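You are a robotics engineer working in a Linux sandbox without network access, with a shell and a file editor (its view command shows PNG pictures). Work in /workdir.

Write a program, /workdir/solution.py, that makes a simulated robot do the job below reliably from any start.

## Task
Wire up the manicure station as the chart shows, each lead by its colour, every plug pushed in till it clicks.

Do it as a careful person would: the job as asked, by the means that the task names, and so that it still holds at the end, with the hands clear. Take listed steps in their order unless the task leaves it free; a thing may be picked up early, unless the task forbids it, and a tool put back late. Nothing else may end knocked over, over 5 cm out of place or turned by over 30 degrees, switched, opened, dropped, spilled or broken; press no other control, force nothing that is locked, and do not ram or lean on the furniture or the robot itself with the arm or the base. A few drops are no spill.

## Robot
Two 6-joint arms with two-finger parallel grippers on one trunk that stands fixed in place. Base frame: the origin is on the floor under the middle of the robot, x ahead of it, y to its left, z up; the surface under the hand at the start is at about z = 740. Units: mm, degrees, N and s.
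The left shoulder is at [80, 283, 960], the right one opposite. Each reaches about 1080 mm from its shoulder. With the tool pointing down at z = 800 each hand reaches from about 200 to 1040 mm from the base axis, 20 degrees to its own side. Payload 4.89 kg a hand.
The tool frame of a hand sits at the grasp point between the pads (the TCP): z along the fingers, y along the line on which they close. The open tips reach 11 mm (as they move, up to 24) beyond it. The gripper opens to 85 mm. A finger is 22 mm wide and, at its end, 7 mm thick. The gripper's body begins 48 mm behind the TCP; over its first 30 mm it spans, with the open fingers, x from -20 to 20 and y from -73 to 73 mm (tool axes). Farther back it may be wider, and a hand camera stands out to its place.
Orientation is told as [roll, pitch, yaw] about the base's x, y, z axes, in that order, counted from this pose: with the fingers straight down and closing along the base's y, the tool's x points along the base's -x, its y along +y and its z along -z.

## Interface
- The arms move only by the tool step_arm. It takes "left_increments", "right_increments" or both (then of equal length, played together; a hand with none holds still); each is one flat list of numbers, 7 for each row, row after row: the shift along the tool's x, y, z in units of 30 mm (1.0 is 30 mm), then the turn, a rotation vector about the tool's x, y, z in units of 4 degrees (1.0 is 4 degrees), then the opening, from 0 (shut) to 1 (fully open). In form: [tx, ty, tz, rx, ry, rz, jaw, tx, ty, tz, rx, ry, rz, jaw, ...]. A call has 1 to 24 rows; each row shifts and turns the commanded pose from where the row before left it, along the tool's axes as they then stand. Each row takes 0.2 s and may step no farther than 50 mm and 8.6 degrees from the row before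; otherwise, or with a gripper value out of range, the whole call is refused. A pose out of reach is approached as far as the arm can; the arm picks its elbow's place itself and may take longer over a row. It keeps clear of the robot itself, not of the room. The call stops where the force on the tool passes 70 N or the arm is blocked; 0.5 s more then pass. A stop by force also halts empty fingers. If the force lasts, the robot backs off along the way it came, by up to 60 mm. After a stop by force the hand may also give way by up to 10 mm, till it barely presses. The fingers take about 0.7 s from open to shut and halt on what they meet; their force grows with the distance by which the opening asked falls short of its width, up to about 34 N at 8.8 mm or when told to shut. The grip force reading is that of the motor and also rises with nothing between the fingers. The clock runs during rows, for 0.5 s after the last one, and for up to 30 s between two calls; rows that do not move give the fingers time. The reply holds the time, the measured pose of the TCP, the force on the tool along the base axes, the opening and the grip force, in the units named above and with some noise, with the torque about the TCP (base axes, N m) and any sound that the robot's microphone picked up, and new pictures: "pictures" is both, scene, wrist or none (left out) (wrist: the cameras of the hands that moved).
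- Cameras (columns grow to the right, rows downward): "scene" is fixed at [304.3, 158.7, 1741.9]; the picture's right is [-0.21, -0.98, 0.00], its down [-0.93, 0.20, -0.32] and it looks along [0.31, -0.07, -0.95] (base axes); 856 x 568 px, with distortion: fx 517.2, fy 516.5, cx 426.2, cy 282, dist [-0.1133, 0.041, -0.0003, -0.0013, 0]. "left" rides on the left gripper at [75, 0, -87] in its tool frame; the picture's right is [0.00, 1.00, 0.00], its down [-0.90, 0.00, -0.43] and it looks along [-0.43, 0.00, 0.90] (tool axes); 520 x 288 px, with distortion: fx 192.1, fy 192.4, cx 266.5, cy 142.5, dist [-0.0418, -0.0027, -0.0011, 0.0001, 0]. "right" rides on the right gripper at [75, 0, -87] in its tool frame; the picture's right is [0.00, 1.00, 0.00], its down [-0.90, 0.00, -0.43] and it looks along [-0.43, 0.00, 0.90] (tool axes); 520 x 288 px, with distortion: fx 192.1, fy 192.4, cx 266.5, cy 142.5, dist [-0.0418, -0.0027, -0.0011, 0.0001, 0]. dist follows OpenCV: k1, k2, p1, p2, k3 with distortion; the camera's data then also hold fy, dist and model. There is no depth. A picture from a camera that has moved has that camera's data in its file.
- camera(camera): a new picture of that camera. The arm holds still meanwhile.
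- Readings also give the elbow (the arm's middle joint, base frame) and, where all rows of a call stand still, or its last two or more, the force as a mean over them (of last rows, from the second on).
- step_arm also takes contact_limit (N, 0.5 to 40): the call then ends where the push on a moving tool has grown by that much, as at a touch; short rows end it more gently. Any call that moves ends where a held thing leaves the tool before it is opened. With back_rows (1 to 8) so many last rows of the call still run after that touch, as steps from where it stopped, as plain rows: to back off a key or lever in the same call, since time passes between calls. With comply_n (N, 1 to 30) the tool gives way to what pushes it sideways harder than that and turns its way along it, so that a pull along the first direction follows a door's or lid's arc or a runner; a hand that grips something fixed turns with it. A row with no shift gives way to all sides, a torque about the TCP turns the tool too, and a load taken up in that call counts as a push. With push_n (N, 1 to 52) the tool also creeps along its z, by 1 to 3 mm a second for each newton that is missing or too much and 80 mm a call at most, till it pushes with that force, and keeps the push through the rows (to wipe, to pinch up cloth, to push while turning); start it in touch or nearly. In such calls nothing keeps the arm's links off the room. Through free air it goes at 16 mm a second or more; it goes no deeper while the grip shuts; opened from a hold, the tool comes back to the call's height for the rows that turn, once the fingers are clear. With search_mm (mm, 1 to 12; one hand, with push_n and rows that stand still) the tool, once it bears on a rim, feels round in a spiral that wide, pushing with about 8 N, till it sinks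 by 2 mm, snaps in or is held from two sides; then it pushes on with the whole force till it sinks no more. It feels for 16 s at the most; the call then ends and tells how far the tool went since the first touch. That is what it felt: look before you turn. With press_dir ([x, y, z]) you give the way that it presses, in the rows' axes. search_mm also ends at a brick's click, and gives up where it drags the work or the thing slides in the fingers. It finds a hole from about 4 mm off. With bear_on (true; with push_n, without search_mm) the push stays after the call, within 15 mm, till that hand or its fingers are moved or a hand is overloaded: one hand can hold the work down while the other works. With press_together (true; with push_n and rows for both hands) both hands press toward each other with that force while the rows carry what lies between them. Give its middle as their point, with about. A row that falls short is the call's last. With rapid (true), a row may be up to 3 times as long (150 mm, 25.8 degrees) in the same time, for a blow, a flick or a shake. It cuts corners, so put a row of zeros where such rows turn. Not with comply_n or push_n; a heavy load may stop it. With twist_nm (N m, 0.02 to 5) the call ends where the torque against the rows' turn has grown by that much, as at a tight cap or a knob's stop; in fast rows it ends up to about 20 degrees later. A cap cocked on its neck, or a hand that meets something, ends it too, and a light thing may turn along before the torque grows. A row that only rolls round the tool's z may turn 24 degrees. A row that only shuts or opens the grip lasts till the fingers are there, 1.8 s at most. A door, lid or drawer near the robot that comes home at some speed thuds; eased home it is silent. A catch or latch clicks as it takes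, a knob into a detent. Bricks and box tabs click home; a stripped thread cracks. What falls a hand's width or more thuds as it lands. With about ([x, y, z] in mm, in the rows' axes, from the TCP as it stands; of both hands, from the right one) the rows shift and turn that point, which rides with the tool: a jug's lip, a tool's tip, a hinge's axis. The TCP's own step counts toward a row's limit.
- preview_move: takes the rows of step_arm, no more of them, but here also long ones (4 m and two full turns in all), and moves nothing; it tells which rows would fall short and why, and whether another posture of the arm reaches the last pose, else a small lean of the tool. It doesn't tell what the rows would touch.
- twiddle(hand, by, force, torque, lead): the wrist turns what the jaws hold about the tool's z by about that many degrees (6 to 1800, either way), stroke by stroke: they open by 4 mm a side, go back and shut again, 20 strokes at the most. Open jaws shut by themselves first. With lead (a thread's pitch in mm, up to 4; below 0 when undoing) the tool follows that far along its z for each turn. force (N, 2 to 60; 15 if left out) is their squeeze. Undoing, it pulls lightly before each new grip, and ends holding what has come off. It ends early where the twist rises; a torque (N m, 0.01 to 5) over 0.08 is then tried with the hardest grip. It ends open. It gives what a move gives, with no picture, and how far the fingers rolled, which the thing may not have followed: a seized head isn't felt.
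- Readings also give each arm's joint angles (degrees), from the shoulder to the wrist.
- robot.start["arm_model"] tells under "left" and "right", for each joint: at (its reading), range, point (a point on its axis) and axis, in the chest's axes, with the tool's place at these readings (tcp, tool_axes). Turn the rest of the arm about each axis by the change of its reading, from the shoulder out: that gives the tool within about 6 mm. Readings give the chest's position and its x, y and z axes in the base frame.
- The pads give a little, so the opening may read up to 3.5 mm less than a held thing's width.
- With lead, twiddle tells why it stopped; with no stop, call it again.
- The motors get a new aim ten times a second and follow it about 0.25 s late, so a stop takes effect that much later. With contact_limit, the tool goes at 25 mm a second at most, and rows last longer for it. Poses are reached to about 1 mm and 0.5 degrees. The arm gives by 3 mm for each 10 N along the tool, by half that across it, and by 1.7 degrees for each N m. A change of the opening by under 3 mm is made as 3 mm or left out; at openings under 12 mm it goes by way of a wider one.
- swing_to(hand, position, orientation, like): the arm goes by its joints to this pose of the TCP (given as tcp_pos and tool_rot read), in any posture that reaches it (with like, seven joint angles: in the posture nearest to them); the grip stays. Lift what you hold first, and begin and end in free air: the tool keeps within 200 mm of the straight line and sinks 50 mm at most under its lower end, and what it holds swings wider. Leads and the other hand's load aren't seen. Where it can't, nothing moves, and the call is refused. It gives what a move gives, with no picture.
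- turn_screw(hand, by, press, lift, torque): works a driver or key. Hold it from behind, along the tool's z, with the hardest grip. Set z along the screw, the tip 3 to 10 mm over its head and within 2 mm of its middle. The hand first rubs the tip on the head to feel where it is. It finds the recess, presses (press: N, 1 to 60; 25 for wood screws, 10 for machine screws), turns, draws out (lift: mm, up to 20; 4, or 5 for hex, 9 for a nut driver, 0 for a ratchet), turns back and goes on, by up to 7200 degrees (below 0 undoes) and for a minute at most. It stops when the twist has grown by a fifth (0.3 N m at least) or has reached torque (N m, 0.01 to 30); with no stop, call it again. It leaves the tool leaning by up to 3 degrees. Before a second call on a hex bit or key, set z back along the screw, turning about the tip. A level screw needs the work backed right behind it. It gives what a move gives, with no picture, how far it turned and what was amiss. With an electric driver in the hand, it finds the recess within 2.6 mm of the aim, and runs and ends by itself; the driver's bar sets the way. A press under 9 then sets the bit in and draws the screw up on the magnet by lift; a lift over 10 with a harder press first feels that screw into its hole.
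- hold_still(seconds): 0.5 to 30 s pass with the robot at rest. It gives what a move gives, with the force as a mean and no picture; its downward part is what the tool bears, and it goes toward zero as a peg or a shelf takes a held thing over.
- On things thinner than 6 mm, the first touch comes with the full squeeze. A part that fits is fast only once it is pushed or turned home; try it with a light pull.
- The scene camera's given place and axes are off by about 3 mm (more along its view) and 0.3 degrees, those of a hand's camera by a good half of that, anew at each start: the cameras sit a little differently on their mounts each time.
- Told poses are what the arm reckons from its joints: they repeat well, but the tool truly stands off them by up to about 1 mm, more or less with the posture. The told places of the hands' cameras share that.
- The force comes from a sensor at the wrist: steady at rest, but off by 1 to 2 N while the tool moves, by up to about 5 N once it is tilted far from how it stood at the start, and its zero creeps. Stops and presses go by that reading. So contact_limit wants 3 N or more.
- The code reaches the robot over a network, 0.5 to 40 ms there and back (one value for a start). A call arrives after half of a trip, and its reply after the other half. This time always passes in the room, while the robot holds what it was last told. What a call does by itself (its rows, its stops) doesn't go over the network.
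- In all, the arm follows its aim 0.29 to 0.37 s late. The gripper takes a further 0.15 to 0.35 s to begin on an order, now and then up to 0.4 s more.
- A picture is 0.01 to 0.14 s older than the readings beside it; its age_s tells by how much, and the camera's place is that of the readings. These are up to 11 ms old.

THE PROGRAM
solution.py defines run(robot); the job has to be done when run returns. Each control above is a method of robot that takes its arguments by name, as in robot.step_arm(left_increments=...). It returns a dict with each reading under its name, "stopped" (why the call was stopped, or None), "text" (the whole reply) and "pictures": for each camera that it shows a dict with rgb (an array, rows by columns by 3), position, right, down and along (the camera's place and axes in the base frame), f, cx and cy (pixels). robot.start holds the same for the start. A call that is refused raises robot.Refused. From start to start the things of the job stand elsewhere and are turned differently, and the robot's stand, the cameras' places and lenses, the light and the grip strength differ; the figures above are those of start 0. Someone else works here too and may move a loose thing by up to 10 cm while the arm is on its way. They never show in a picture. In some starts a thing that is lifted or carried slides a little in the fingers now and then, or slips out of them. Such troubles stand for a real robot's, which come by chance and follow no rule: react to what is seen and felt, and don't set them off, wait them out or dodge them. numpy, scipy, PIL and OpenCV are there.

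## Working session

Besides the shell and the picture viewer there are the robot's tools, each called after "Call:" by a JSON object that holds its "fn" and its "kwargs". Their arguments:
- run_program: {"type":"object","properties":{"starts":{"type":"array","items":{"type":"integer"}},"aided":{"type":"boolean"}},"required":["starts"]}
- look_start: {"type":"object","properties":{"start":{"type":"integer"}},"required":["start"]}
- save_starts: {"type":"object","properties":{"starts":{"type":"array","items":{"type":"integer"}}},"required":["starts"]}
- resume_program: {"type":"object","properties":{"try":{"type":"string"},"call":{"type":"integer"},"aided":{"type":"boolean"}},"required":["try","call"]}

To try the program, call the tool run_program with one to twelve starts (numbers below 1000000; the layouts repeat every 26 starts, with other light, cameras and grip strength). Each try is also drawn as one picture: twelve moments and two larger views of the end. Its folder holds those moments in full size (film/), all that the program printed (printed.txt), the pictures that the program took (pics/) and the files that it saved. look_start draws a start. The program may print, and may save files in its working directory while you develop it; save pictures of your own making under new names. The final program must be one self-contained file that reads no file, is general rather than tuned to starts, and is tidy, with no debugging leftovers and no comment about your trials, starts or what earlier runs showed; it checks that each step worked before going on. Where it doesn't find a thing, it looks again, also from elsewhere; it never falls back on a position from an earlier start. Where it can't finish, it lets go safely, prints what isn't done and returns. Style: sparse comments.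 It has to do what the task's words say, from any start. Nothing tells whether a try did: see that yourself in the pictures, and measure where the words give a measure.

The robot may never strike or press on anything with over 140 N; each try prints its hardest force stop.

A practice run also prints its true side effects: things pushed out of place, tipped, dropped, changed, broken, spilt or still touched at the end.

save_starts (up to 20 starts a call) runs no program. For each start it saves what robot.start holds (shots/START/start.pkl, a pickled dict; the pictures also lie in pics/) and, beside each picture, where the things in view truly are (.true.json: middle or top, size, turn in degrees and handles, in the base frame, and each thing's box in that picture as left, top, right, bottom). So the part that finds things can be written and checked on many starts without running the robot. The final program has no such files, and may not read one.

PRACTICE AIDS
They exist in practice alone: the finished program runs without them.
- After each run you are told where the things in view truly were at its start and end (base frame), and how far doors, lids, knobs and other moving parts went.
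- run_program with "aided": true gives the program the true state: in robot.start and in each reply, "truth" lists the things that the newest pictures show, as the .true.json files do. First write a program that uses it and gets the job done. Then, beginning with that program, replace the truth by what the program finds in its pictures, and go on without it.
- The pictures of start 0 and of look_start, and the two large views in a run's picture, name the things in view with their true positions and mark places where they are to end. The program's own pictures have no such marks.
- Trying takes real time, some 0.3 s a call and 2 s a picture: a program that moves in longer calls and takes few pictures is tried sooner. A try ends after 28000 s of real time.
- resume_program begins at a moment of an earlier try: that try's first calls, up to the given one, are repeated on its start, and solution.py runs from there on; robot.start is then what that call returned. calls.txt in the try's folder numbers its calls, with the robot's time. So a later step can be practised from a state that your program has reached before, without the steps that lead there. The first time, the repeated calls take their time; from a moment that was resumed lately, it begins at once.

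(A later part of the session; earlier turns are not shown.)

```bash
cd /workdir; ls; ls runs | tail -20; cat runs/034_start174/printed.txt; echo ----; cat runs/034_start175/printed.txt; wc -l solution.py src/*
```

```text
camt.py
cross.py
dev.py
disturb.py
dv.py
e1.py
e2.py
e3.py
final_v1.py
final_v2.py
final_v3.py
final_v4.py
held.py
lg.sh
lib0.py
mk.sh
mont.py
moved.py
ov.py
ovr.py
pics
res.py
runs
shots
solution.py
src
src_run011
src_run015
src_run021
src_v3
src_v4
st.py
start0
sub.py
sv.py
t1.py
t10.py
t11.py
t12.py
t2.py
t20.py
t21.py
t22.py
t3.py
t4.py
t5.py
t6.py
t7.py
t8.py
t9.py
tb.py
unaided.py
ushow.py
v
vs.py
z_exp_mess.py
z_exp_slip.py
032_start3
032_start7
033_start0
033_start14
033_start19
033_start22
033_start5
033_start9
034_start170
034_start171
034_start172
034_start173
034_start174
034_start175
034_start176
034_start177
034_start178
034_start183
034_start189
034_start195
Setback: the red plug does not click into the power hub
Setback: the red plug does not click into the power hub
Setback: the red plug does not click into the power hub
Setback: the yellow plug does not click into the power hub
----
Setback: the arms were stopped on their way
Setback: the arms were stopped on their way
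Setback: the purple plug does not click into the power hub
Setback: the purple plug does not click into the power hub
  1491 solution.py
   195 src/a_geom.py
    80 src/b_devices.py
    86 src/c_faces.py
   160 src/d_plugs.py
   120 src/e_arm.py
   230 src/f_grips.py
   630 src/g_task.py
    31 src/z_debug.py
  3023 total
```

```bash
cd /workdir; cat solution.py | sed -n 1,420p
```

```text
"""Wire up the manicure station: five leads, ten plugs, each pushed in till it clicks."""
from collections import Counter, namedtuple
from contextlib import contextmanager
from dataclasses import dataclass, replace
from functools import cached_property

import cv2
import numpy as np
from scipy import ndimage, optimize
from scipy.spatial.transform import Rotation

TABLE = 740.0
UP = np.array([0.0, 0.0, 1.0])
FINGERS_DOWN = np.diag([-1.0, 1.0, -1.0])
FULL_OPENING = 85.0
PAD_HALF = 11.0

# log(red/green) and log(blue/green) of each lead, against the table's colour
LEAD_TINTS = {"purple": (0.42, 0.87), "yellow": (0.15, -1.2), "green": (-0.79, -0.36),
              "red": (1.14, 0.17), "blue": (-0.48, 0.72)}


def heading(yaw):
    return np.array([np.cos(np.radians(yaw)), np.sin(np.radians(yaw)), 0.0])


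def frame(yaw):
    """Rows: ahead, left and up for something that points along yaw."""
    return np.array([heading(yaw), heading(yaw + 90), UP])


def orientation(roll, pitch, yaw):
    return Rotation.from_euler("xyz", [roll, pitch, yaw], degrees=True).as_matrix() @ FINGERS_DOWN


def wrap(angle):
    return (angle + 180) % 360 - 180


def lattice(xs, ys, zs):
    return np.stack(np.meshgrid(xs, ys, zs, indexing="ij"), -1).astype(float)


def corners(xs, ys, zs):
    return lattice(xs, ys, zs).reshape(-1, 3)


def tip_reach(opening):
    """How far the finger tips stand beyond the TCP."""
    return np.sqrt(57.0 ** 2 - (opening / 2 - 5) ** 2) - 32.6


@dataclass
class Pose:
    """A place and a heading, with how well they matched the pictures."""
    place: np.ndarray
    yaw: float
    score: float = 0.0

    def at(self, points):
        return self.place + np.asarray(points) @ frame(self.yaw)

    def local(self, points):
        return (np.asarray(points) - self.place) @ frame(self.yaw).T


class View:
    """A picture together with the camera that took it."""

    def __init__(self, picture, tcp=None, tool=None, opening=FULL_OPENING, shift=(0, 0, 0)):
        self.rgb = np.asarray(picture["rgb"], np.float32)
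        self.axes = np.array([picture[k] for k in ("right", "down", "along")], float)
        self.position = np.asarray(picture["position"], float) + np.asarray(shift) @ self.axes
        self.focal = np.array([picture["f"], picture.get("fy", picture["f"])])
        self.centre = np.array([picture["cx"], picture["cy"]]) - 0.5
        self.dist = np.asarray(picture.get("dist", np.zeros(5)), float)
        self.tcp, self.tool, self.opening = tcp, tool, opening
        self.grey = self.rgb.mean(2)
        self.clear = self._clear_of_gripper()
        colour = (cv2.GaussianBlur(self.rgb, (0, 0), 0.65) + 2) / self._table_colour()
        self.tint = np.log(colour[..., [0, 2]] / colour[..., [1]]).astype(np.float32)
        self.light = colour.mean(2).astype(np.float32)

    @cached_property
    def leads(self):
        """For each colour, how far each pixel's tint goes from the table's toward it: about 1 on that lead."""
        images = {}
        for colour, (red, blue) in LEAD_TINTS.items():
            size = red ** 2 + blue ** 2
            along, across = self.tint @ [red, blue] / size, np.abs(self.tint @ [-blue, red]) / size
            astray = np.maximum(across - 0.1 - 0.15 * along, 0)
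            images[colour] = np.clip(along - 2.5 * astray, 0, 1).astype(np.float32)
        return images

    def other_leads(self, colour):
        return np.max([image for other, image in self.leads.items() if other != colour], 0)

    @cached_property
    def any_lead(self):
        return self.other_leads(None)

    @cached_property
    def uncovered(self):
        leads = ndimage.binary_opening(self.any_lead > 0.5)
        return self.clear * ~ndimage.binary_dilation(leads, iterations=2)

    def project(self, points):
        q = (np.asarray(points) - self.position) @ self.axes.T
        depth = np.maximum(q[..., 2], 1.0)
        x, y = np.clip(q[..., 0] / depth, -1.9, 1.9), np.clip(q[..., 1] / depth, -1.2, 1.2)
        k1, k2, p1, p2, k3 = self.dist
        r = x * x + y * y
        radial = 1 + r * (k1 + r * (k2 + r * k3))
        u = x * radial + 2 * p1 * x * y + p2 * (r + 2 * x * x)
        v = y * radial + p1 * (r + 2 * y * y) + 2 * p2 * x * y
        return np.stack([u, v], -1) * self.focal + self.centre

    def from_tool(self, points):
        return self.tcp + np.asarray(points) @ self.tool.T

    def sample(self, image, points):
        return read_pixels(image, self.project(points))

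    def _clear_of_gripper(self):
        clear = np.ones(self.grey.shape, np.uint8)
        if self.tcp is not None:
            half, tip = self.opening / 2, tip_reach(self.opening)
            for side in (-1, 1):
                pad = np.vstack([corners((-11, 11), (half, half + 7), (tip, tip - 38)),
                                 corners((-11, 11), (half + 15,), (tip - 10, tip - 38))])
                link = np.vstack([corners((-14, 14), (half + 5, half + 30), (tip - 38,)),
                                  corners((-14, 16), (7 + half * 0.2, 56 + half * 0.3), (-66,))])
                palm = corners((-17, 18), (0, 28), (-58, -70))
                for part in (pad, link, palm):
                    outline = self.project(self.from_tool(part * [1, side, 1]))
                    cv2.fillConvexPoly(clear, cv2.convexHull(outline.round().astype(np.int32)), 0)
            clear = cv2.erode(clear, np.ones((3, 3), np.uint8))
        return clear.astype(np.float32)

    def _table_colour(self):
        """The commonest light, slightly warm colour: the table top."""
        pixels = cv2.blur(self.rgb, (5, 5))[::3, ::3][self.clear[::3, ::3] > 0] + 1
        pixels = pixels[pixels.mean(1) > 0.55 * np.percentile(pixels.mean(1), 90)]
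        tint = np.log(pixels[:, [0, 2]] / pixels[:, [1]])
        counts, *edges = np.histogram2d(*tint.T, bins=(40, 50), range=((-0.2, 0.3), (-0.55, 0.05)))
        peak = np.unravel_index(ndimage.gaussian_filter(counts, 1.5).argmax(), counts.shape)
        near = np.linalg.norm(tint - [e[i] + 0.006 for e, i in zip(edges, peak)], axis=1) < 0.05
        return np.median(pixels[near] if near.any() else pixels, 0)


def read_pixels(image, pixels):
    flat = np.asarray(pixels, np.float32).reshape(-1, 2)
    grid = np.zeros((-(-len(flat) // 512) * 512, 2), np.float32)
    grid[:len(flat)] = flat
    values = cv2.remap(image, grid.reshape(-1, 512, 2), None, cv2.INTER_LINEAR)
    return values.reshape(len(grid), -1)[:len(flat)].reshape(pixels.shape[:-1] + image.shape[2:])


def finger_edges(view):
    """Points on the outline of the open pads, in the tool frame, with their edge's direction."""
    half = view.opening / 2
    edges = (((-11, half, -18), (-11, half, 6), 10),
             ((-5, half - 0.3, 10.5), (6, half - 0.3, 10.5), 7),
             ((11, half + 0.8, 9.3), (11, half + 3, 9.3), 5))
    for side in (-1, 1):
        for start, end, count in edges:
            start, end = np.array(start) * [1, side, 1], np.array(end) * [1, side, 1]
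            for share in np.linspace(0, 1, count):
                yield start + share * (end - start), end - start


def camera_shift(views):
    """Where a hand camera truly sits, in its own axes, from the outline of the open fingers."""
    steps = np.arange(-9, 9.1, 0.25)
    rows = []
    for view in views:
        for point, direction in finger_edges(view):
            place = view.from_tool(point)
            pixel = view.project(place)
            tangent = view.project(view.from_tool(point + 0.01 * direction)) - pixel
            normal = np.array([tangent[1], -tangent[0]]) / np.linalg.norm(tangent)
            inside = view.project(view.from_tool([0, np.sign(point[1]) * (view.opening / 2 + 3), -10]))
            normal *= np.sign(normal @ (pixel - inside))
            slope = ndimage.gaussian_filter1d(read_pixels(view.grey, pixel + np.outer(steps, normal)), 3, order=1)
            peak = np.argmax(slope)
            if 4 <= peak < len(steps) - 4 and slope[peak] > 0.02 * np.percentile(view.grey[::8, ::8], 70):
                top = np.maximum(slope[peak - 4:peak + 5] - 0.6 * slope[peak], 0)
                moves = [normal @ (view.project(place - axis) - pixel) for axis in view.axes]
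                rows.append(moves + [top @ steps[peak - 4:peak + 5] / top.sum()])
    if len(rows) < 20:
        return np.zeros(3)
    rows = np.array(rows)
    fit = optimize.least_squares(lambda s: np.append(rows[:, :3] @ s - rows[:, 3], s / 5), np.zeros(3),
                                 loss="soft_l1", f_scale=0.25)
    return fit.x


SOCKET_Z = TABLE + 30
LABEL_HEIGHT = 45.0
DEPTH = 110.0

# tint: log(red/green) and log(blue/green) against the table; light: range of brightness against the table
Kind = namedtuple("Kind", "width height depth tint light sockets")
KINDS = {
    "curing lamp": Kind(140, 76, 110, (-0.02, 0.10), (0.55, 3.0), ((-47.5, "POWER"),)),
    "ring light": Kind(70, 55, 110, (-0.02, 0.09), (0.0, 0.42), ((0, "POWER"),)),
    "power hub": Kind(165, 55, 110, (-0.02, 0.18), (0.24, 0.8),
                      ((60, "LAMP"), (20, "LIGHT"), (-20, "SHAKER"), (-60, "DRILL"))),
    "polish shaker": Kind(74, 56, 110, (-0.4, 0.05), (0.4, 3.0), ((0, "POWER"),)),
    "drill unit": Kind(118, 60, 110, (0.19, 0.11), (0.5, 3.0), ((28, "POWER"), (-28, "PEDAL"))),
    "foot pedal": Kind(70, 55, 50, (-0.02, 0.09), (0.0, 0.5), ((0, "SIGNAL"),)),
}


def likeness(view, kind):
    tint, light = (cv2.medianBlur(image, 5) for image in (view.tint, view.light))
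    spread = (0.07 + 0.15 * abs(kind.tint[0]), 0.065)
    hue = np.exp(-0.5 * (((tint - kind.tint) / spread) ** 2).sum(2))
    low, high = kind.light
    within = np.clip((light - low) / 0.1 + 0.5, 0, 1) * np.clip((high - light) / 0.1 + 0.5, 0, 1)
    return (hue * within).astype(np.float32)


def plan_map(views, images, points):
    """The images' values at these points, the nearer views counting more."""
    total, weight = 0, 1e-3
    for view, image in zip(views, images):
        seen = view.sample(view.clear, points) * (300 / np.linalg.norm(points - view.position, axis=-1)) ** 4
        total, weight = total + seen * view.sample(image, points), weight + seen
    return (total / weight).astype(np.float32)


def device_candidates(views, kind, cell=3.0):
    """Places where something of this colour and size stands; a pose is the foot of its front's middle."""
    xs, ys = np.arange(600, 1200, cell), np.arange(-620, 660, cell)
    plane = lattice(xs, ys, TABLE)[:, :, 0]
    matches = [likeness(view, kind) for view in views]
    foot, top = (plan_map(views, matches, plane + UP * height) for height in (0, kind.height))
    offsets = np.arange(-50, 51) * cell
    yaws = np.arange(-21, 22, 3)
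    scores = []
    for yaw in yaws:
        local = lattice(offsets, offsets, 0)[:, :, 0] @ frame(yaw).T
        ahead, aside = local[..., 0], np.abs(local[..., 1]) - kind.width / 2

        def mean_over(image, start, end, beside=False):
            part = (ahead >= start) & (ahead < end) & ((aside >= 0) & (aside < 12) if beside else aside < 0)
            return cv2.filter2D(image, -1, (part / part.sum()).astype(np.float32), borderType=cv2.BORDER_CONSTANT)

        scores.append(mean_over(top, 0, kind.depth) - 0.7 * mean_over(top, 0, kind.depth, True)
                      - 0.3 * mean_over(top, DEPTH, DEPTH + 15)
                      + 0.5 * (mean_over(foot, 0, 25) - mean_over(foot, -20, 0)))
    best, turn = np.max(scores, 0), np.argmax(scores, 0)
    peaks = np.argwhere((best == ndimage.maximum_filter(best, 25)) & (best > 0.15))
    found = [Pose(np.array([xs[i], ys[j], TABLE]), float(yaws[turn[i, j]]), float(best[i, j])) for i, j in peaks]
    return sorted(found, key=lambda pose: -pose.score)[:12]


def find_devices(views):
    """The best choice of candidates that keeps the devices in their order, from left to right."""
    rows = [((), 0.0)]
    for name, kind in KINDS.items():
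        candidates = device_candidates(views, kind)
        longer = list(rows)
        for chosen, score in rows:
            for pose in candidates:
                if not chosen or adjoin(KINDS[chosen[-1][0]], chosen[-1][1], kind, pose):
                    longer.append((chosen + ((name, pose),), score + pose.score))
        rows = sorted(longer, key=lambda row: -row[1])[:80]
    return dict(rows[0][0])


def adjoin(left_kind, left, right_kind, right):
    """Whether two devices can be neighbours: side by side, or one partly behind the other."""
    ahead, aside = abs(left.place[0] - right.place[0]), left.place[1] - right.place[1]
    gap = aside - (left_kind.width + right_kind.width) / 2
    return ahead < 180 and gap < 160 and (gap > -12 or (aside > -30 and ahead > DEPTH - 10))


PRINT_PROUD = 1.8
WINDOW_ASIDE = np.arange(18.0, -18.5, -1)
WINDOW_UP = np.arange(51.0, 19.5, -1)


def socket_pattern(label, dark, empty):
    """A label, and its socket if that is empty, as they show on a dark or a light front."""
    fine = 4
    canvas = np.zeros((len(WINDOW_UP) * fine, len(WINDOW_ASIDE) * fine), np.float32)
    text = np.zeros((80, 400), np.uint8)
    cv2.putText(text, label, (10, 60), cv2.FONT_HERSHEY_SIMPLEX, 1.8, 1, 7)
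    text = text[ndimage.find_objects(text)[0]].astype(np.float32)
    width, height = 122, 2 * round(min(7.5, 34 / len(label)) * fine / 2)
    top, left = int((WINDOW_UP[0] + 0.5 - LABEL_HEIGHT) * fine) - height // 2, (canvas.shape[1] - width) // 2
    canvas[top:top + height, left:left + width] = cv2.resize(text, (width, height), interpolation=cv2.INTER_AREA)
    canvas *= 1.0 if dark else -0.5
    rows, columns = np.indices(canvas.shape) / fine + 0.5 / fine - 0.5
    radius = np.hypot(rows - (WINDOW_UP[0] + TABLE - SOCKET_Z), columns - WINDOW_ASIDE[0])
    if empty:
        canvas[radius < 4.0] = 0.6 if dark else 0.0
        canvas[radius < 3.2] = -0.5 if dark else -1.2
    pattern = cv2.resize(canvas, None, fx=1 / fine, fy=1 / fine, interpolation=cv2.INTER_AREA)
    return cv2.GaussianBlur(pattern, (0, 0), 0.8)


def peak_offset(values, index):
    if not 0 < index < len(values) - 1:
        return 0.0
    before, top, after = values[index - 1:index + 2]
    return float(np.clip(0.5 * (before - after) / min(before - 2 * top + after, -1e-9), -0.5, 0.5))


def match_front(views, kind, filled, guess, ahead, aside):
    """Slide a front's labels and sockets over the pictures, up to so far ahead and aside."""
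    aheads, asides = np.arange(-ahead, ahead + 0.5), np.arange(aside, -aside - 0.5, -1)
    strip_aside = np.arange(aside + WINDOW_ASIDE[0], -aside - WINDOW_ASIDE[0] - 0.5, -1)
    grid = lattice(aheads, strip_aside, WINDOW_UP).swapaxes(1, 2)
    both, in_picture, in_pattern = np.zeros((3, len(aheads), len(asides)))
    whole = 0
    for view in views:
        usable = view.uncovered
        shade = np.log(view.grey + 3)
        shade -= cv2.GaussianBlur(shade * usable, (0, 0), 8) / (cv2.GaussianBlur(usable, (0, 0), 8) + 1e-3)
        for offset, label in kind.sockets:
            pattern = socket_pattern(label, kind.light[1] < 1, label not in filled)
            points = guess.at(grid + [-PRINT_PROUD, offset, 0])
            seen, image = view.sample(usable, points), view.sample(shade, points)

            def total(strips, kernel=np.ones_like(pattern)):
                return np.array([cv2.matchTemplate(strip, kernel, cv2.TM_CCORR)[0] for strip in strips])

            count, image_sum, pattern_sum = total(seen) + 1e-3, total(seen * image), total(seen, pattern)
            both += total(seen * image, pattern) - image_sum * pattern_sum / count
            in_picture += total(seen * image ** 2) - image_sum ** 2 / count
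            in_pattern += total(seen, pattern ** 2) - pattern_sum ** 2 / count
            whole = max(whole, pattern.var() * pattern.size)
    scores = both / np.sqrt(np.maximum(in_picture, 0.5) * np.maximum(in_pattern, 0.5 * whole))
    i, j = np.unravel_index(scores.argmax(), scores.shape)
    shift = [aheads[i] + peak_offset(scores[:, j], i), asides[j] - peak_offset(scores[i], j), 0]
    return Pose(guess.at(shift), guess.yaw, float(scores[i, j]))


def turn_front(views, kind, pose, span):
    """Turn a front about its sockets till its lower edge shows sharpest."""
    pivot = np.array([0, np.mean([offset for offset, _ in kind.sockets]), 0])
    strip = lattice(0, np.arange(-kind.width / 2 + 5, kind.width / 2 - 4), np.arange(-7, 8, 0.5))[0].swapaxes(0, 1)
    yaws = pose.yaw + np.arange(-span, span + 0.5)
    poses = [Pose(pose.at(pivot) - pivot @ frame(yaw), yaw, pose.score) for yaw in yaws]
    sharpness = np.zeros(len(yaws))
    for view in views:
        usable, shade = view.uncovered, np.log(view.rgb + 3)
        for i, turned in enumerate(poses):
            points = turned.at(strip)
            seen = view.sample(usable, points).min(0)
            steps = np.einsum("rck,c->rk", np.diff(view.sample(shade, points), axis=0), seen) / len(seen)
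            sharpness[i] += (steps ** 2).sum()
    i = sharpness.argmax()
    yaw = yaws[i] + peak_offset(sharpness, i)
    return Pose(pose.at(pivot) - pivot @ frame(yaw), float(yaw), pose.score)


def fit_front(views, kind, filled, guess, reach=16, span=14):
    pose = match_front(views, kind, filled, guess, reach, reach)
    for turn in (span, 3):
        pose = match_front(views, kind, filled, turn_front(views, kind, pose, turn), 4, 4)
    return pose


PLUG_HALF = 6.5
BODY_HALF = 14.0
PLUG_Z = TABLE + PLUG_HALF
CABLE_Z = TABLE + 2.0
PINS = {"purple": 10.0, "yellow": 10.0, "green": 10.0, "red": 10.0, "blue": 30.0}
BODY = np.vstack([corners((-x, x), (-y, y), (-z, z))
                  for x, y, z in ((14, 4.8, 4.8), (12.3, 6.5, 4.8), (12.3, 4.8, 6.5))])
SLEEVE = np.vstack([corners((-BODY_HALF,), (-3, 3), (-3, 3)), corners((-BODY_HALF - 11,), (-2, 2), (-2, 2))])
TAIL = np.vstack([SLEEVE, corners((-BODY_HALF - 19,), (-2, 2), (-3, 1))])


def distance_outside(pixels, outline):
    """Signed distance from each pixel to the convex hull of the outline's points."""
    hull = outline[cv2.convexHull(outline.astype(np.float32), returnPoints=False)[:, 0]]
    edges = np.roll(hull, -1, 0) - hull
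    normals = np.stack([edges[:, 1], -edges[:, 0]], 1) / (np.linalg.norm(edges, axis=1, keepdims=True) + 1e-9)
    return (pixels @ normals.T - (hull * normals).sum(1)).max(-1)


class Silhouette:
    """One lead's colour in one picture, within a margin round the pose that its plug is thought to have."""

    def __init__(self, view, colour, pose, margin, held=False):
        self.view = view
        own = view.leads[colour]
        pixels = np.indices(own.shape)[::-1].transpose(1, 2, 0).astype(float)
        outline = view.project(pose.at(np.vstack([BODY, SLEEVE])))
        scale = view.focal[0] / max((pose.place - view.position) @ view.axes[2], 1.0)
        near = (distance_outside(pixels, outline) < margin * scale + 1) & (held | (view.clear > 0))
        near &= ~ndimage.binary_dilation(view.other_leads(colour) > np.maximum(own, 0.4))
        near &= distance_outside(pixels, view.project(pose.at(corners((-BODY_HALF - 10, -60), (-7, 7), (-7, 3))))) > 0
        level = np.percentile(own[near], 93) if near.any() else 1.0
        self.pixels = pixels[near]
        self.values = np.clip((own[near] / max(level, 0.5) - 0.15) / 0.7, 0, 1)
        self.area = self.values.sum()

    def misfit(self, to_world):
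        outside = np.minimum(*(distance_outside(self.pixels, self.view.project(to_world(part)))
                               for part in (BODY, SLEEVE)))
        return np.clip(0.5 - outside / 3, 0, 1) - self.values


def minimise(misfit, start):
    """Least squares in millimetres and degrees, with slopes taken over a fifth of one."""
    def slopes(values):
        return np.stack([misfit(values + step) - misfit(values - step) for step in 0.1 * np.eye(len(start))], 1) / 0.2

    return optimize.least_squares(misfit, np.array(start, float), slopes, max_nfev=20, xtol=1e-5, ftol=1e-4)


def plug_candidates(view, colour, place):
    """Poses near a place at which a plug's body, its tail and the bare table round them suit the picture."""
    reach, size = 16, 38
```

```bash
cd /workdir; cat src/e_arm.py; sed -n 1,330p src/g_task.py
```

```text
REACH = 915.0
WRIST_BACK = 260.0


class Setback(Exception):
    """A step did not work as meant."""


class Arm:
    def __init__(self, robot, side):
        self.robot, self.side = robot, side
        self.outward = 1 if side == "left" else -1
        self.shoulder = np.array([60.0, 420.0 * self.outward, 960.0])
        self.shift = np.zeros(3)
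        self.heard = ""
        self.read(robot.start)
        self.aim, self.aim_tool, self.jaw = self.tcp, self.tool, min(self.opening / FULL_OPENING, 1.0)

    def read(self, reply):
        self.tcp = np.array(reply[self.side + "_tcp_pos"], float)
        self.tool = orientation(*reply[self.side + "_tool_rot"])
        self.force = np.array(reply[self.side + "_wrist_force"], float)
        self.opening = reply[self.side + "_grip_width"]
        self.joints = list(reply[self.side + "_joint angles"])
        self.heard += str(reply.get("heard") or "")
        self.picture = (reply.get("pictures") or {}).get(self.side)

    def stretch(self, place, tool=FINGERS_DOWN):
        return np.linalg.norm(place - WRIST_BACK * tool[:, 2] - self.shoulder)

    def toward(self, place, tool=FINGERS_DOWN):
        """This place, or the nearest one at its height that the arm reaches."""
        while self.stretch(place, tool) > REACH:
            place = place + 0.005 * (self.shoulder - place) * [1, 1, 0]
        return place

    def rows_needed(self, place, tool, step):
        turn = Rotation.from_matrix(self.aim_tool.T @ tool).magnitude()
        return max(1, int(np.ceil(max(np.linalg.norm(place - self.aim) / step, np.degrees(turn) / 8))))

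    def rows_to(self, place, tool, count):
        """Rows that lead straight from the commanded pose to this one, which becomes the commanded pose."""
        turn = Rotation.from_matrix(self.aim_tool.T @ tool).as_rotvec() / count
        rows = []
        for i in range(count):
            axes = self.aim_tool @ Rotation.from_rotvec(turn * i).as_matrix()
            rows.append([*(axes.T @ (place - self.aim) / count / 30), *(np.degrees(turn) / 4), self.jaw])
        self.aim, self.aim_tool = np.array(place, float), tool
        return rows

    def move(self, place=None, tool=None, jaw=None, **options):
        if jaw is not None:
            self.jaw = float(jaw)
        goal = (self.aim if place is None else place, self.aim_tool if tool is None else tool)
        return drive({self: goal}, **options)

    def travel(self, place=None, tool=None, jaw=None, **options):
        """A move through free air, which has to arrive."""
        place, tool = self.aim if place is None else place, self.aim_tool if tool is None else tool
        for slack in (1.6, 2.5, 4.0):
            stopped = self.move(place, tool, jaw, **options)
            if stopped:
                raise Setback(f"the {self.side} arm was stopped: {stopped}")
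            turn = np.degrees(Rotation.from_matrix(self.tool.T @ tool).magnitude())
            if max(np.linalg.norm(self.tcp - place), 1.5 * turn) < slack:
                return
            self.aim, self.aim_tool = self.tcp, self.tool
        raise Setback(f"the {self.side} arm does not reach its aim")

    def settle(self, place, tool=None):
        self.travel(place, tool)
        for _ in range(2):
            if np.linalg.norm(place - self.tcp) > 0.7:
                self.move(self.aim + 0.8 * (place - self.tcp))

    def swing(self, place, angles, like):
        """Go by the joints to a pose, in the posture nearest to these joint angles."""
        try:
            reply = self.robot.swing_to(hand=self.side, position=[float(x) for x in place],
                                        orientation=[float(x) for x in angles], like=like)
        except self.robot.Refused as refusal:
            raise Setback(f"the {self.side} arm cannot swing round: {refusal}") from None
        self.read(reply)
        self.aim, self.aim_tool = self.tcp, self.tool
        if reply["stopped"]:
            raise Setback(f"the {self.side} arm was stopped: {reply['stopped']}")

    def holds(self, low, high):
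        return low < self.opening < high

    def look(self, place=None, tool=None, jaw=None, **options):
        self.travel(place, tool, jaw, rest=1, pictures="wrist", **options)
        return self.view()

    def view(self):
        picture = self.picture or self.robot.camera(camera=self.side)["pictures"][self.side]
        return View(picture, self.tcp, self.tool, self.opening, self.shift)


def drive(goals, step=45.0, rest=0, pictures=None, **options):
    """Move one arm or both in straight lines; returns why the move was stopped, if it was."""
    robot = next(iter(goals)).robot
    count = max(arm.rows_needed(*goal, step) for arm, goal in goals.items())
    rows = {arm: arm.rows_to(*goal, count) + [[0] * 6 + [arm.jaw]] * rest for arm, goal in goals.items()}
    for first in range(0, count + rest, 24):
        call = {arm.side + "_increments": [float(x) for row in rows[arm][first:first + 24] for x in row]
                for arm in goals}
        if pictures and first + 24 >= count + rest:
            call["pictures"] = pictures
        try:
            reply = robot.step_arm(**call, **options)
        except robot.Refused as refusal:
            reply = dict(robot.hold_still(seconds=0.5), stopped=str(refusal))
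        for arm in goals:
            arm.read(reply)
            if reply["stopped"]:
                arm.aim, arm.aim_tool = arm.tcp, arm.tool
        if reply["stopped"]:
            return reply["stopped"]
    return None
End = namedtuple("End", "colour device label")
# The chart, in the order of work; each lead's left socket comes first.
WIRING = [End("blue", "drill unit", "PEDAL"), End("blue", "foot pedal", "SIGNAL"),
          End("green", "power hub", "SHAKER"), End("green", "polish shaker", "POWER"),
          End("red", "power hub", "DRILL"), End("red", "drill unit", "POWER"),
          End("yellow", "ring light", "POWER"), End("yellow", "power hub", "LIGHT"),
          End("purple", "curing lamp", "POWER"), End("purple", "power hub", "LAMP")]
# Where each lead waits, measured leftward from the hub, so that none that is wired before it comes to lie on it
LANES = {"purple": (315, 465), "yellow": (165, 315), "red": (15, 165), "blue": (-490, -250), "green": (-250, 15)}
# How far before the devices and to the left of a lead a hand goes to look for its plugs
LOOKOUTS = ((190, 0), (190, 140), (190, -140), (250, 280), (250, -280), (260, 0), (130, 70), (130, -70))
LAMP = "curing lamp"
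ROOF = np.array([8.0, 16.0, 66.0])
ROOF_WIDTHS = (17, 28)
ROOF_OPENING = 36.0
# By the pin's length, the pitch that a held plug may seem to have and still be taken for level
LEVEL = {10: (-9, 9), 30: (-10, 5)}
# A long pin that meets anything before it is this near to home has missed its hole
ENTERED = 24.0
STIFFNESS = 3.3
CARRY_Z = TABLE + 60
MOST_ROUNDS = 80
MOST_SETBACKS = 24


class Station:
    def __init__(self, robot):
        self.robot = robot
        self.left, self.right = self.arms = Arm(robot, "left"), Arm(robot, "right")
        self.devices = {}
        self.surveyed = False
        self.rail = None
        self.done = set()
        self.stuck = set()
        self.awkward = set()
        self.setbacks = Counter()
        self.shunned = []
        self.whereabouts = {}
        self.relaid = Counter()
        self.in_vain = Counter()
        self.lamp_home = None

    def note(self, *words):
        pass

    @property
    def seated(self):
        return self.done | self.stuck

    def filled(self, name):
        return [end.label for end in self.seated if end.device == name]

    def socket(self, end):
        return Pose(self.devices[end.device].at([0, self.aside(end), SOCKET_Z - TABLE]), self.devices[end.device].yaw)

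    @staticmethod
    def aside(end):
        return next(offset for offset, label in KINDS[end.device].sockets if label == end.label)

    def anchor(self, colour):
        return next((self.socket(end).place for end in self.seated if end.colour == colour), None)

    def arm_at(self, y):
        return self.left if y > 40 else self.right

    def arm_for(self, *places):
        return min(self.arms, key=lambda arm: max(arm.stretch(place) for place in places))

    def look_with_both(self, x, left_y, right_y):
        for arm in self.arms:
            arm.jaw = 1.0
        goals = {arm: (np.array([x, y, 960.0]), tool_for(0, 10)) for arm, y in zip(self.arms, (left_y, right_y))}
        if drive(goals, rest=1, pictures="wrist"):
            raise Setback("the arms were stopped on the way to their lookout")
        return [arm.view() for arm in self.arms]

    def survey(self):
        x = (600, 660, 560)[sum(self.setbacks.values()) % 3]
        shots = [(arm, arm.picture, arm.tcp, arm.tool, arm.opening)
                 for left_y, right_y in ((420, -60), (260, -220), (100, -380))
                 for arm, _ in zip(self.arms, self.look_with_both(x, left_y, right_y))]
        for arm in self.arms:
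            arm.shift = camera_shift([View(*shot) for owner, *shot in shots if owner is arm])
        views = [View(*shot, arm.shift) for arm, *shot in shots]
        found = find_devices(views)
        if len(found) < len(KINDS):
            raise Setback("not in sight: " + ", ".join(name for name in KINDS if name not in found))
        for name, pose in found.items():
            fitted = fit_front(views, KINDS[name], self.filled(name), pose, reach=12)
            self.devices[name] = fitted if fitted.score > 0.4 else pose
            self.note("device", name, self.devices[name])
        backs = [pose.place[0] + KINDS[name].width / 4 * abs(heading(pose.yaw)[1])
                 for name, pose in self.devices.items()]
        self.rail = self.rail or max(back for back in backs if back < np.median(backs) + 45) - 1
        self.surveyed = True
        self.note("rail", self.rail)

    def take_over(self, arm, place, tool):
        """Bring one open hand here while the other makes room."""
        other = self.right if arm is self.left else self.left
        arm.jaw = 1.0
        parked = np.array([540.0, 470.0 * other.outward, 1000.0])
        if drive({arm: (arm.toward(place, tool), tool), other: (parked, tool_for(0, 10))}):
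            raise Setback("the arms were stopped on their way")

    def before(self, name, back, aside, up):
        """A pose to look at a front from; behind the rail, that is through the gap beside the ring light."""
        pose = self.devices[name]
        place = pose.at([-back, aside, up])
        if name == LAMP and self.behind_rail(name):
            return np.array([place[0], self.devices["ring light"].place[1] + 160, place[2]]), tool_for(-25, 30)
        return np.array([min(place[0], self.rail - back + 5), *place[1:]]), tool_for(pose.yaw, 30)

    def inspect(self, arm, name, aside=0.0):
        """Look down on a front from a safe height, and know it by its labels or by a plug that sits in it."""
        view = arm.look(*self.before(name, 60, aside, 140), jaw=1)
        reach = 24 if self.behind_rail(name) else 16
        fitted = fit_front([view], KINDS[name], self.filled(name), self.devices[name], reach)
        self.note("inspect", name, fitted)
        if fitted.score > 0.55:
            self.devices[name] = fitted
        elif all(self.gap(view, end) is None for end in self.seated if end.device == name):
            self.surveyed = False
            raise Setback(f"the {name} is not where it was")
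        return view

    def approach(self, arm, name, aside=0.0):
        self.take_over(arm, *self.before(name, 90, aside, 180))
        return self.inspect(arm, name, aside)

    def behind_rail(self, name):
        return self.devices[name].place[0] > self.rail + 60

    def is_backed(self, name):
        pose = self.devices[name]
        return self.behind_rail(name) or (abs(pose.yaw) < 1.6 and pose.place[0] > self.rail - 3)

    def back_against_rail(self, arm, name):
        """Push a device home with the shut fingers, so that it cannot give way to a plug."""
        middle = -32 if name == LAMP else 0
        height = 47 if self.filled(name) else 25
        tool = tool_for(0)
        nose = tool @ [-PAD_HALF, 0, SHUT_REACH]
        for attempt in range(3):
            if self.is_backed(name):
                return
            pose = self.devices[name]
            aside = middle or np.sign(pose.yaw) * KINDS[name].width / 4 * (attempt > 0)
            start = pose.at([0, aside, height]) - nose
            settled = Pose(np.array([self.rail, pose.at([100, 0, 0])[1], TABLE]), 0.0)
            arm.travel(start + [-15, 0, 60], tool, jaw=0)
            arm.travel(start + [-6, 0, 0], rest=2)
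            zero = arm.force
            arm.move(settled.at([3, aside, height]) - nose, step=4, contact_limit=35)
            while (zero - arm.force)[0] < 24 and arm.aim[0] + nose[0] < self.rail + 20:
                if arm.move(arm.aim + [3, 0, 0]):
                    break
            self.note("pushed", name, arm.tcp + nose, arm.force - zero)
            settled.place[0] = arm.tcp[0] + nose[0]
            arm.move(arm.aim + [-22, 0, 3])
            arm.move(arm.aim + UP * 50)
            self.devices[name] = settled
            self.inspect(arm, name, middle)
            if self.devices[name].place[0] > self.rail + 3:
                self.rail = self.devices[name].place[0]

    def carry_lamp(self, goal):
        """Take the lamp by its roof, with the wrist turned over and the hand level, and lift it across the rail."""
        arm, lamp = self.left, self.devices[LAMP]
        free_air = np.array([self.rail - 230, lamp.place[1] + 20, TABLE + 260])
        start = lamp.at(ROOF)
        passage = max(start[1], goal.at(ROOF)[1])

        def hover_to(place):
            legs = ((arm.aim[0], passage), (place[0], passage), place[:2])
            return not any(arm.move(np.array([*leg, start[2] + 35]), step=10, contact_limit=6) for leg in legs)

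        def set_down(pose):
            arm.move(pose.at(ROOF) + UP * 4, level_tool(pose.yaw, 3), step=3)
            held = arm.holds(*ROOF_WIDTHS)
            arm.move(jaw=ROOF_OPENING / FULL_OPENING)
            arm.move(pose.at(ROOF), level_tool(pose.yaw, 10), step=2)
            self.note("put", held, arm.force, arm.tcp - pose.at(ROOF))
            return held

        self.take_over(arm, free_air, tool_for(0, 0))
        upright, self.surveyed = arm.joints, False
        arm.swing(free_air + [80, 0, 0], (80, 0, -90), upright[:4] + [upright[4] - 90, -90, 90])
        try:
            arm.travel(lamp.at(ROOF + [-130, 0, 40]), level_tool(lamp.yaw, 10), jaw=ROOF_OPENING / FULL_OPENING)
            arm.settle(lamp.at(ROOF + [-50, 0, 6]))
            arm.move(start, step=4, contact_limit=4)
            arm.move(jaw=0)
            self.note("roof", arm.opening, arm.force, arm.tcp - start)
            if not arm.holds(*ROOF_WIDTHS) or np.linalg.norm(arm.tcp - start) > 7:
                raise Setback("the fingers missed the lamp's roof")
            arm.move(start + UP * 35, level_tool(goal.yaw, 0), step=5)
            if not hover_to(goal.at(ROOF)):
                hover_to(start)
                set_down(lamp)
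                raise Setback("something is in the lamp's way")
            if not set_down(goal):
                raise Setback("the lamp has slid out of the fingers")
            self.devices[LAMP], self.surveyed = goal, True
        finally:
            arm.move(jaw=ROOF_OPENING / FULL_OPENING)
            arm.move(arm.aim - arm.aim_tool[:, 2] * 60, step=10)
            arm.move(arm.aim + [-60, 0, 60])
            arm.move(free_air + [80, 0, 0], level_tool(0, 10))
            arm.swing(free_air, (0, 0, 0), upright)

    def fetch_lamp(self):
        """Behind the rail nothing backs the lamp, so it is wired in front of it and put back afterwards."""
        self.surveyed = False
        self.approach(self.left, LAMP)
        lamp, ring_y = self.devices[LAMP], self.devices["ring light"].place[1]
        room_for_plug = np.clip(ring_y + 112 - lamp.place[1], 0, 35)
        self.lamp_home = self.lamp_home or Pose(lamp.place + [3, room_for_plug, 0], lamp.yaw)
        self.carry_lamp(Pose(np.array([self.rail - 20, ring_y + 140, TABLE]), 0.0))

    def square_devices(self):
        wanted = {end.device for end in WIRING if end not in self.done}
        if LAMP in wanted and self.behind_rail(LAMP):
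            self.fetch_lamp()
        for name, pose in self.devices.items():
            if name in wanted and not self.is_backed(name):
                arm = self.arm_at(pose.place[1])
                self.approach(arm, name)
                self.back_against_rail(arm, name)
                arm.travel(arm.aim + [-30, 0, 50])

    def plugs_in(self, views, colour, xs, ys):
        seated = [self.socket(end).at([-BODY_HALF - 8 * (end in self.stuck), 0, 0])
                  for end in self.seated if end.colour == colour]

        def is_seated(plug):
            return any(np.linalg.norm(view.project(plug.place) - view.project(place))
                       < 13 * view.focal[0] / np.linalg.norm(place - view.position)
                       for view in views for place in seated)

        plugs = find_plugs(views, colour, (xs[0], min(xs[1], self.rail + 5)), ys)
        return [plug for plug in plugs if not is_seated(plug)][:2 - len(seated)]

    def last_seen(self, colour):
        middle, anchor = self.whereabouts[colour], self.anchor(colour)
        return middle if anchor is None else np.clip(middle, anchor[1] - 250, anchor[1] + 250)

    def look_down(self, arm, back, y):
        self.take_over(arm, np.array([self.rail - back, y, TABLE + 190]), tool_for(0, 10))
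        return arm.look()

    def search(self, colour, count):
        """Look for a lead's loose plugs from one place after another, till all are in plain sight."""
        middle, views = self.last_seen(colour), []
        for back, aside in LOOKOUTS:
            views.append(self.look_down(self.arm_at(middle + aside), back, middle + aside))
            plugs = self.plugs_in(views, colour, (self.rail - 360, self.rail + 5), (middle - 500, middle + 500))
            self.note("loose", colour, plugs)
            if sum(plug.score > 0.7 - 0.04 * len(views) for plug in plugs) == count:
                break
        return plugs

    def next_lead(self):
        """The lead whose turn it is; one that keeps failing waits for the others."""
        colours = [end.colour for end in WIRING if end not in self.seated]
        return min(colours, key=lambda colour: self.setbacks[colour] // 8)

    def choose(self, plugs, ends):
        """A plug and its socket. The one that moves away from its mate goes first, so the cable makes no loop."""
        if len(plugs) == 1:
            return plugs[0], min(ends, key=lambda end: np.linalg.norm(self.socket(end).place - plugs[0].place))
        leftward = sum(heading(plug.yaw + 90) for plug in plugs) + [0, 0.3, 0]
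        plugs = sorted(plugs, key=lambda plug: -plug.at([-30, 0, 0]) @ leftward)
        merits = [(self.carrier(plug, end) is not None, side * (self.socket(end).place[1] - plug.place[1]))
                  for side, plug, end in zip((1, -1), plugs, ends)]
        return plugs[merits.index(max(merits))], ends[merits.index(max(merits))]

    def carrier(self, plug, end):
        """The arm to bring a plug to its socket, if one reaches both."""
        usual = self.arm_at((plug.place[1] + 2 * self.socket(end).place[1]) / 3)
        stops = [(tcp_for(pose.place, pose.yaw), tool_for(pose.yaw)) for pose in (plug, self.socket(end))]
        return next((arm for arm in (usual, *self.arms) if max(arm.stretch(*stop) for stop in stops) < REACH), None)

    def examine(self, arm, colour, plug):
        """Look at a plug from close by, following it if it has moved."""
        for _ in range(3):
            yaw = np.clip(plug.yaw, -60, 60)
            place = tcp_for(plug.place, yaw) + UP * 80 - heading(yaw) * 10
            while not hand_fits(self.devices, place, tool_for(yaw), 60):
                place = place + [-10, 0, 0]
            view = arm.look(arm.toward(place, tool_for(yaw)), tool_for(yaw), jaw=0.7)
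            near = self.plugs_in([view], colour, *(plug.place[:2, None] + [-130, 130]))
            seen = min(near, key=lambda other: np.linalg.norm(other.place - plug.place), default=None)
            self.note("close", colour, seen)
            if seen is None or np.linalg.norm(seen.place - plug.place) > 40:
                break
            if np.linalg.norm(seen.place - plug.place) < 15 and abs(np.clip(seen.yaw, -60, 60) - yaw) < 25:
                return view, seen
            plug = seen
        raise Setback(f"the {colour} plug is not where it was")

    def clutter(self, view, colour, plug, steps):
        return Clutter(view, colour, plug, {end.colour for end in self.seated}, self.rail, steps)

    def take(self, arm, grip):
        """Lower the fingers round a lead and shut them; returns how much higher than meant they stand."""
        arm.travel(grip.tcp + UP * 55, grip.tool, grip.opening / FULL_OPENING)
        arm.settle(grip.tcp + UP * 18)
        stopped = arm.move(arm.aim - UP * 18, step=3, contact_limit=5)
        raised = arm.tcp[2] - grip.tcp[2]
        self.note("down", grip.opening, arm.tcp - grip.tcp, arm.force)
        if stopped and min(raised, arm.tcp[2] - TABLE - SHUT_REACH) > 3:
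            raise Setback("something lies under the fingers")
        arm.move(jaw=0)
        self.note("shut", arm.opening)
        if not arm.holds(*grip.widths):
            raise Setback("the fingers missed the lead")
        return raised

    def stray_lead(self):
        """A wholly loose lead that lies outside its lane, if there is one; those with an empty lane come first."""
        hub = self.devices["power hub"].place[1]
        views = self.look_with_both(self.rail - 210, hub + 240, hub - 200)
        plane = lattice(self.rail + np.arange(-310, -10, 2), hub + np.arange(-680, 610, 2), CABLE_Z)[:, :, 0]
        spreads = {colour: plane[plan_map(views, [view.leads[colour] for view in views], plane) > 0.45, 1] - hub
                   for colour in LANES}
        strays = {}
        for colour, lane in LANES.items():
            right, left = np.percentile(spreads[colour] if len(spreads[colour]) > 50 else lane, (3, 97))
            self.whereabouts[colour] = hub + (left + right) / 2
```

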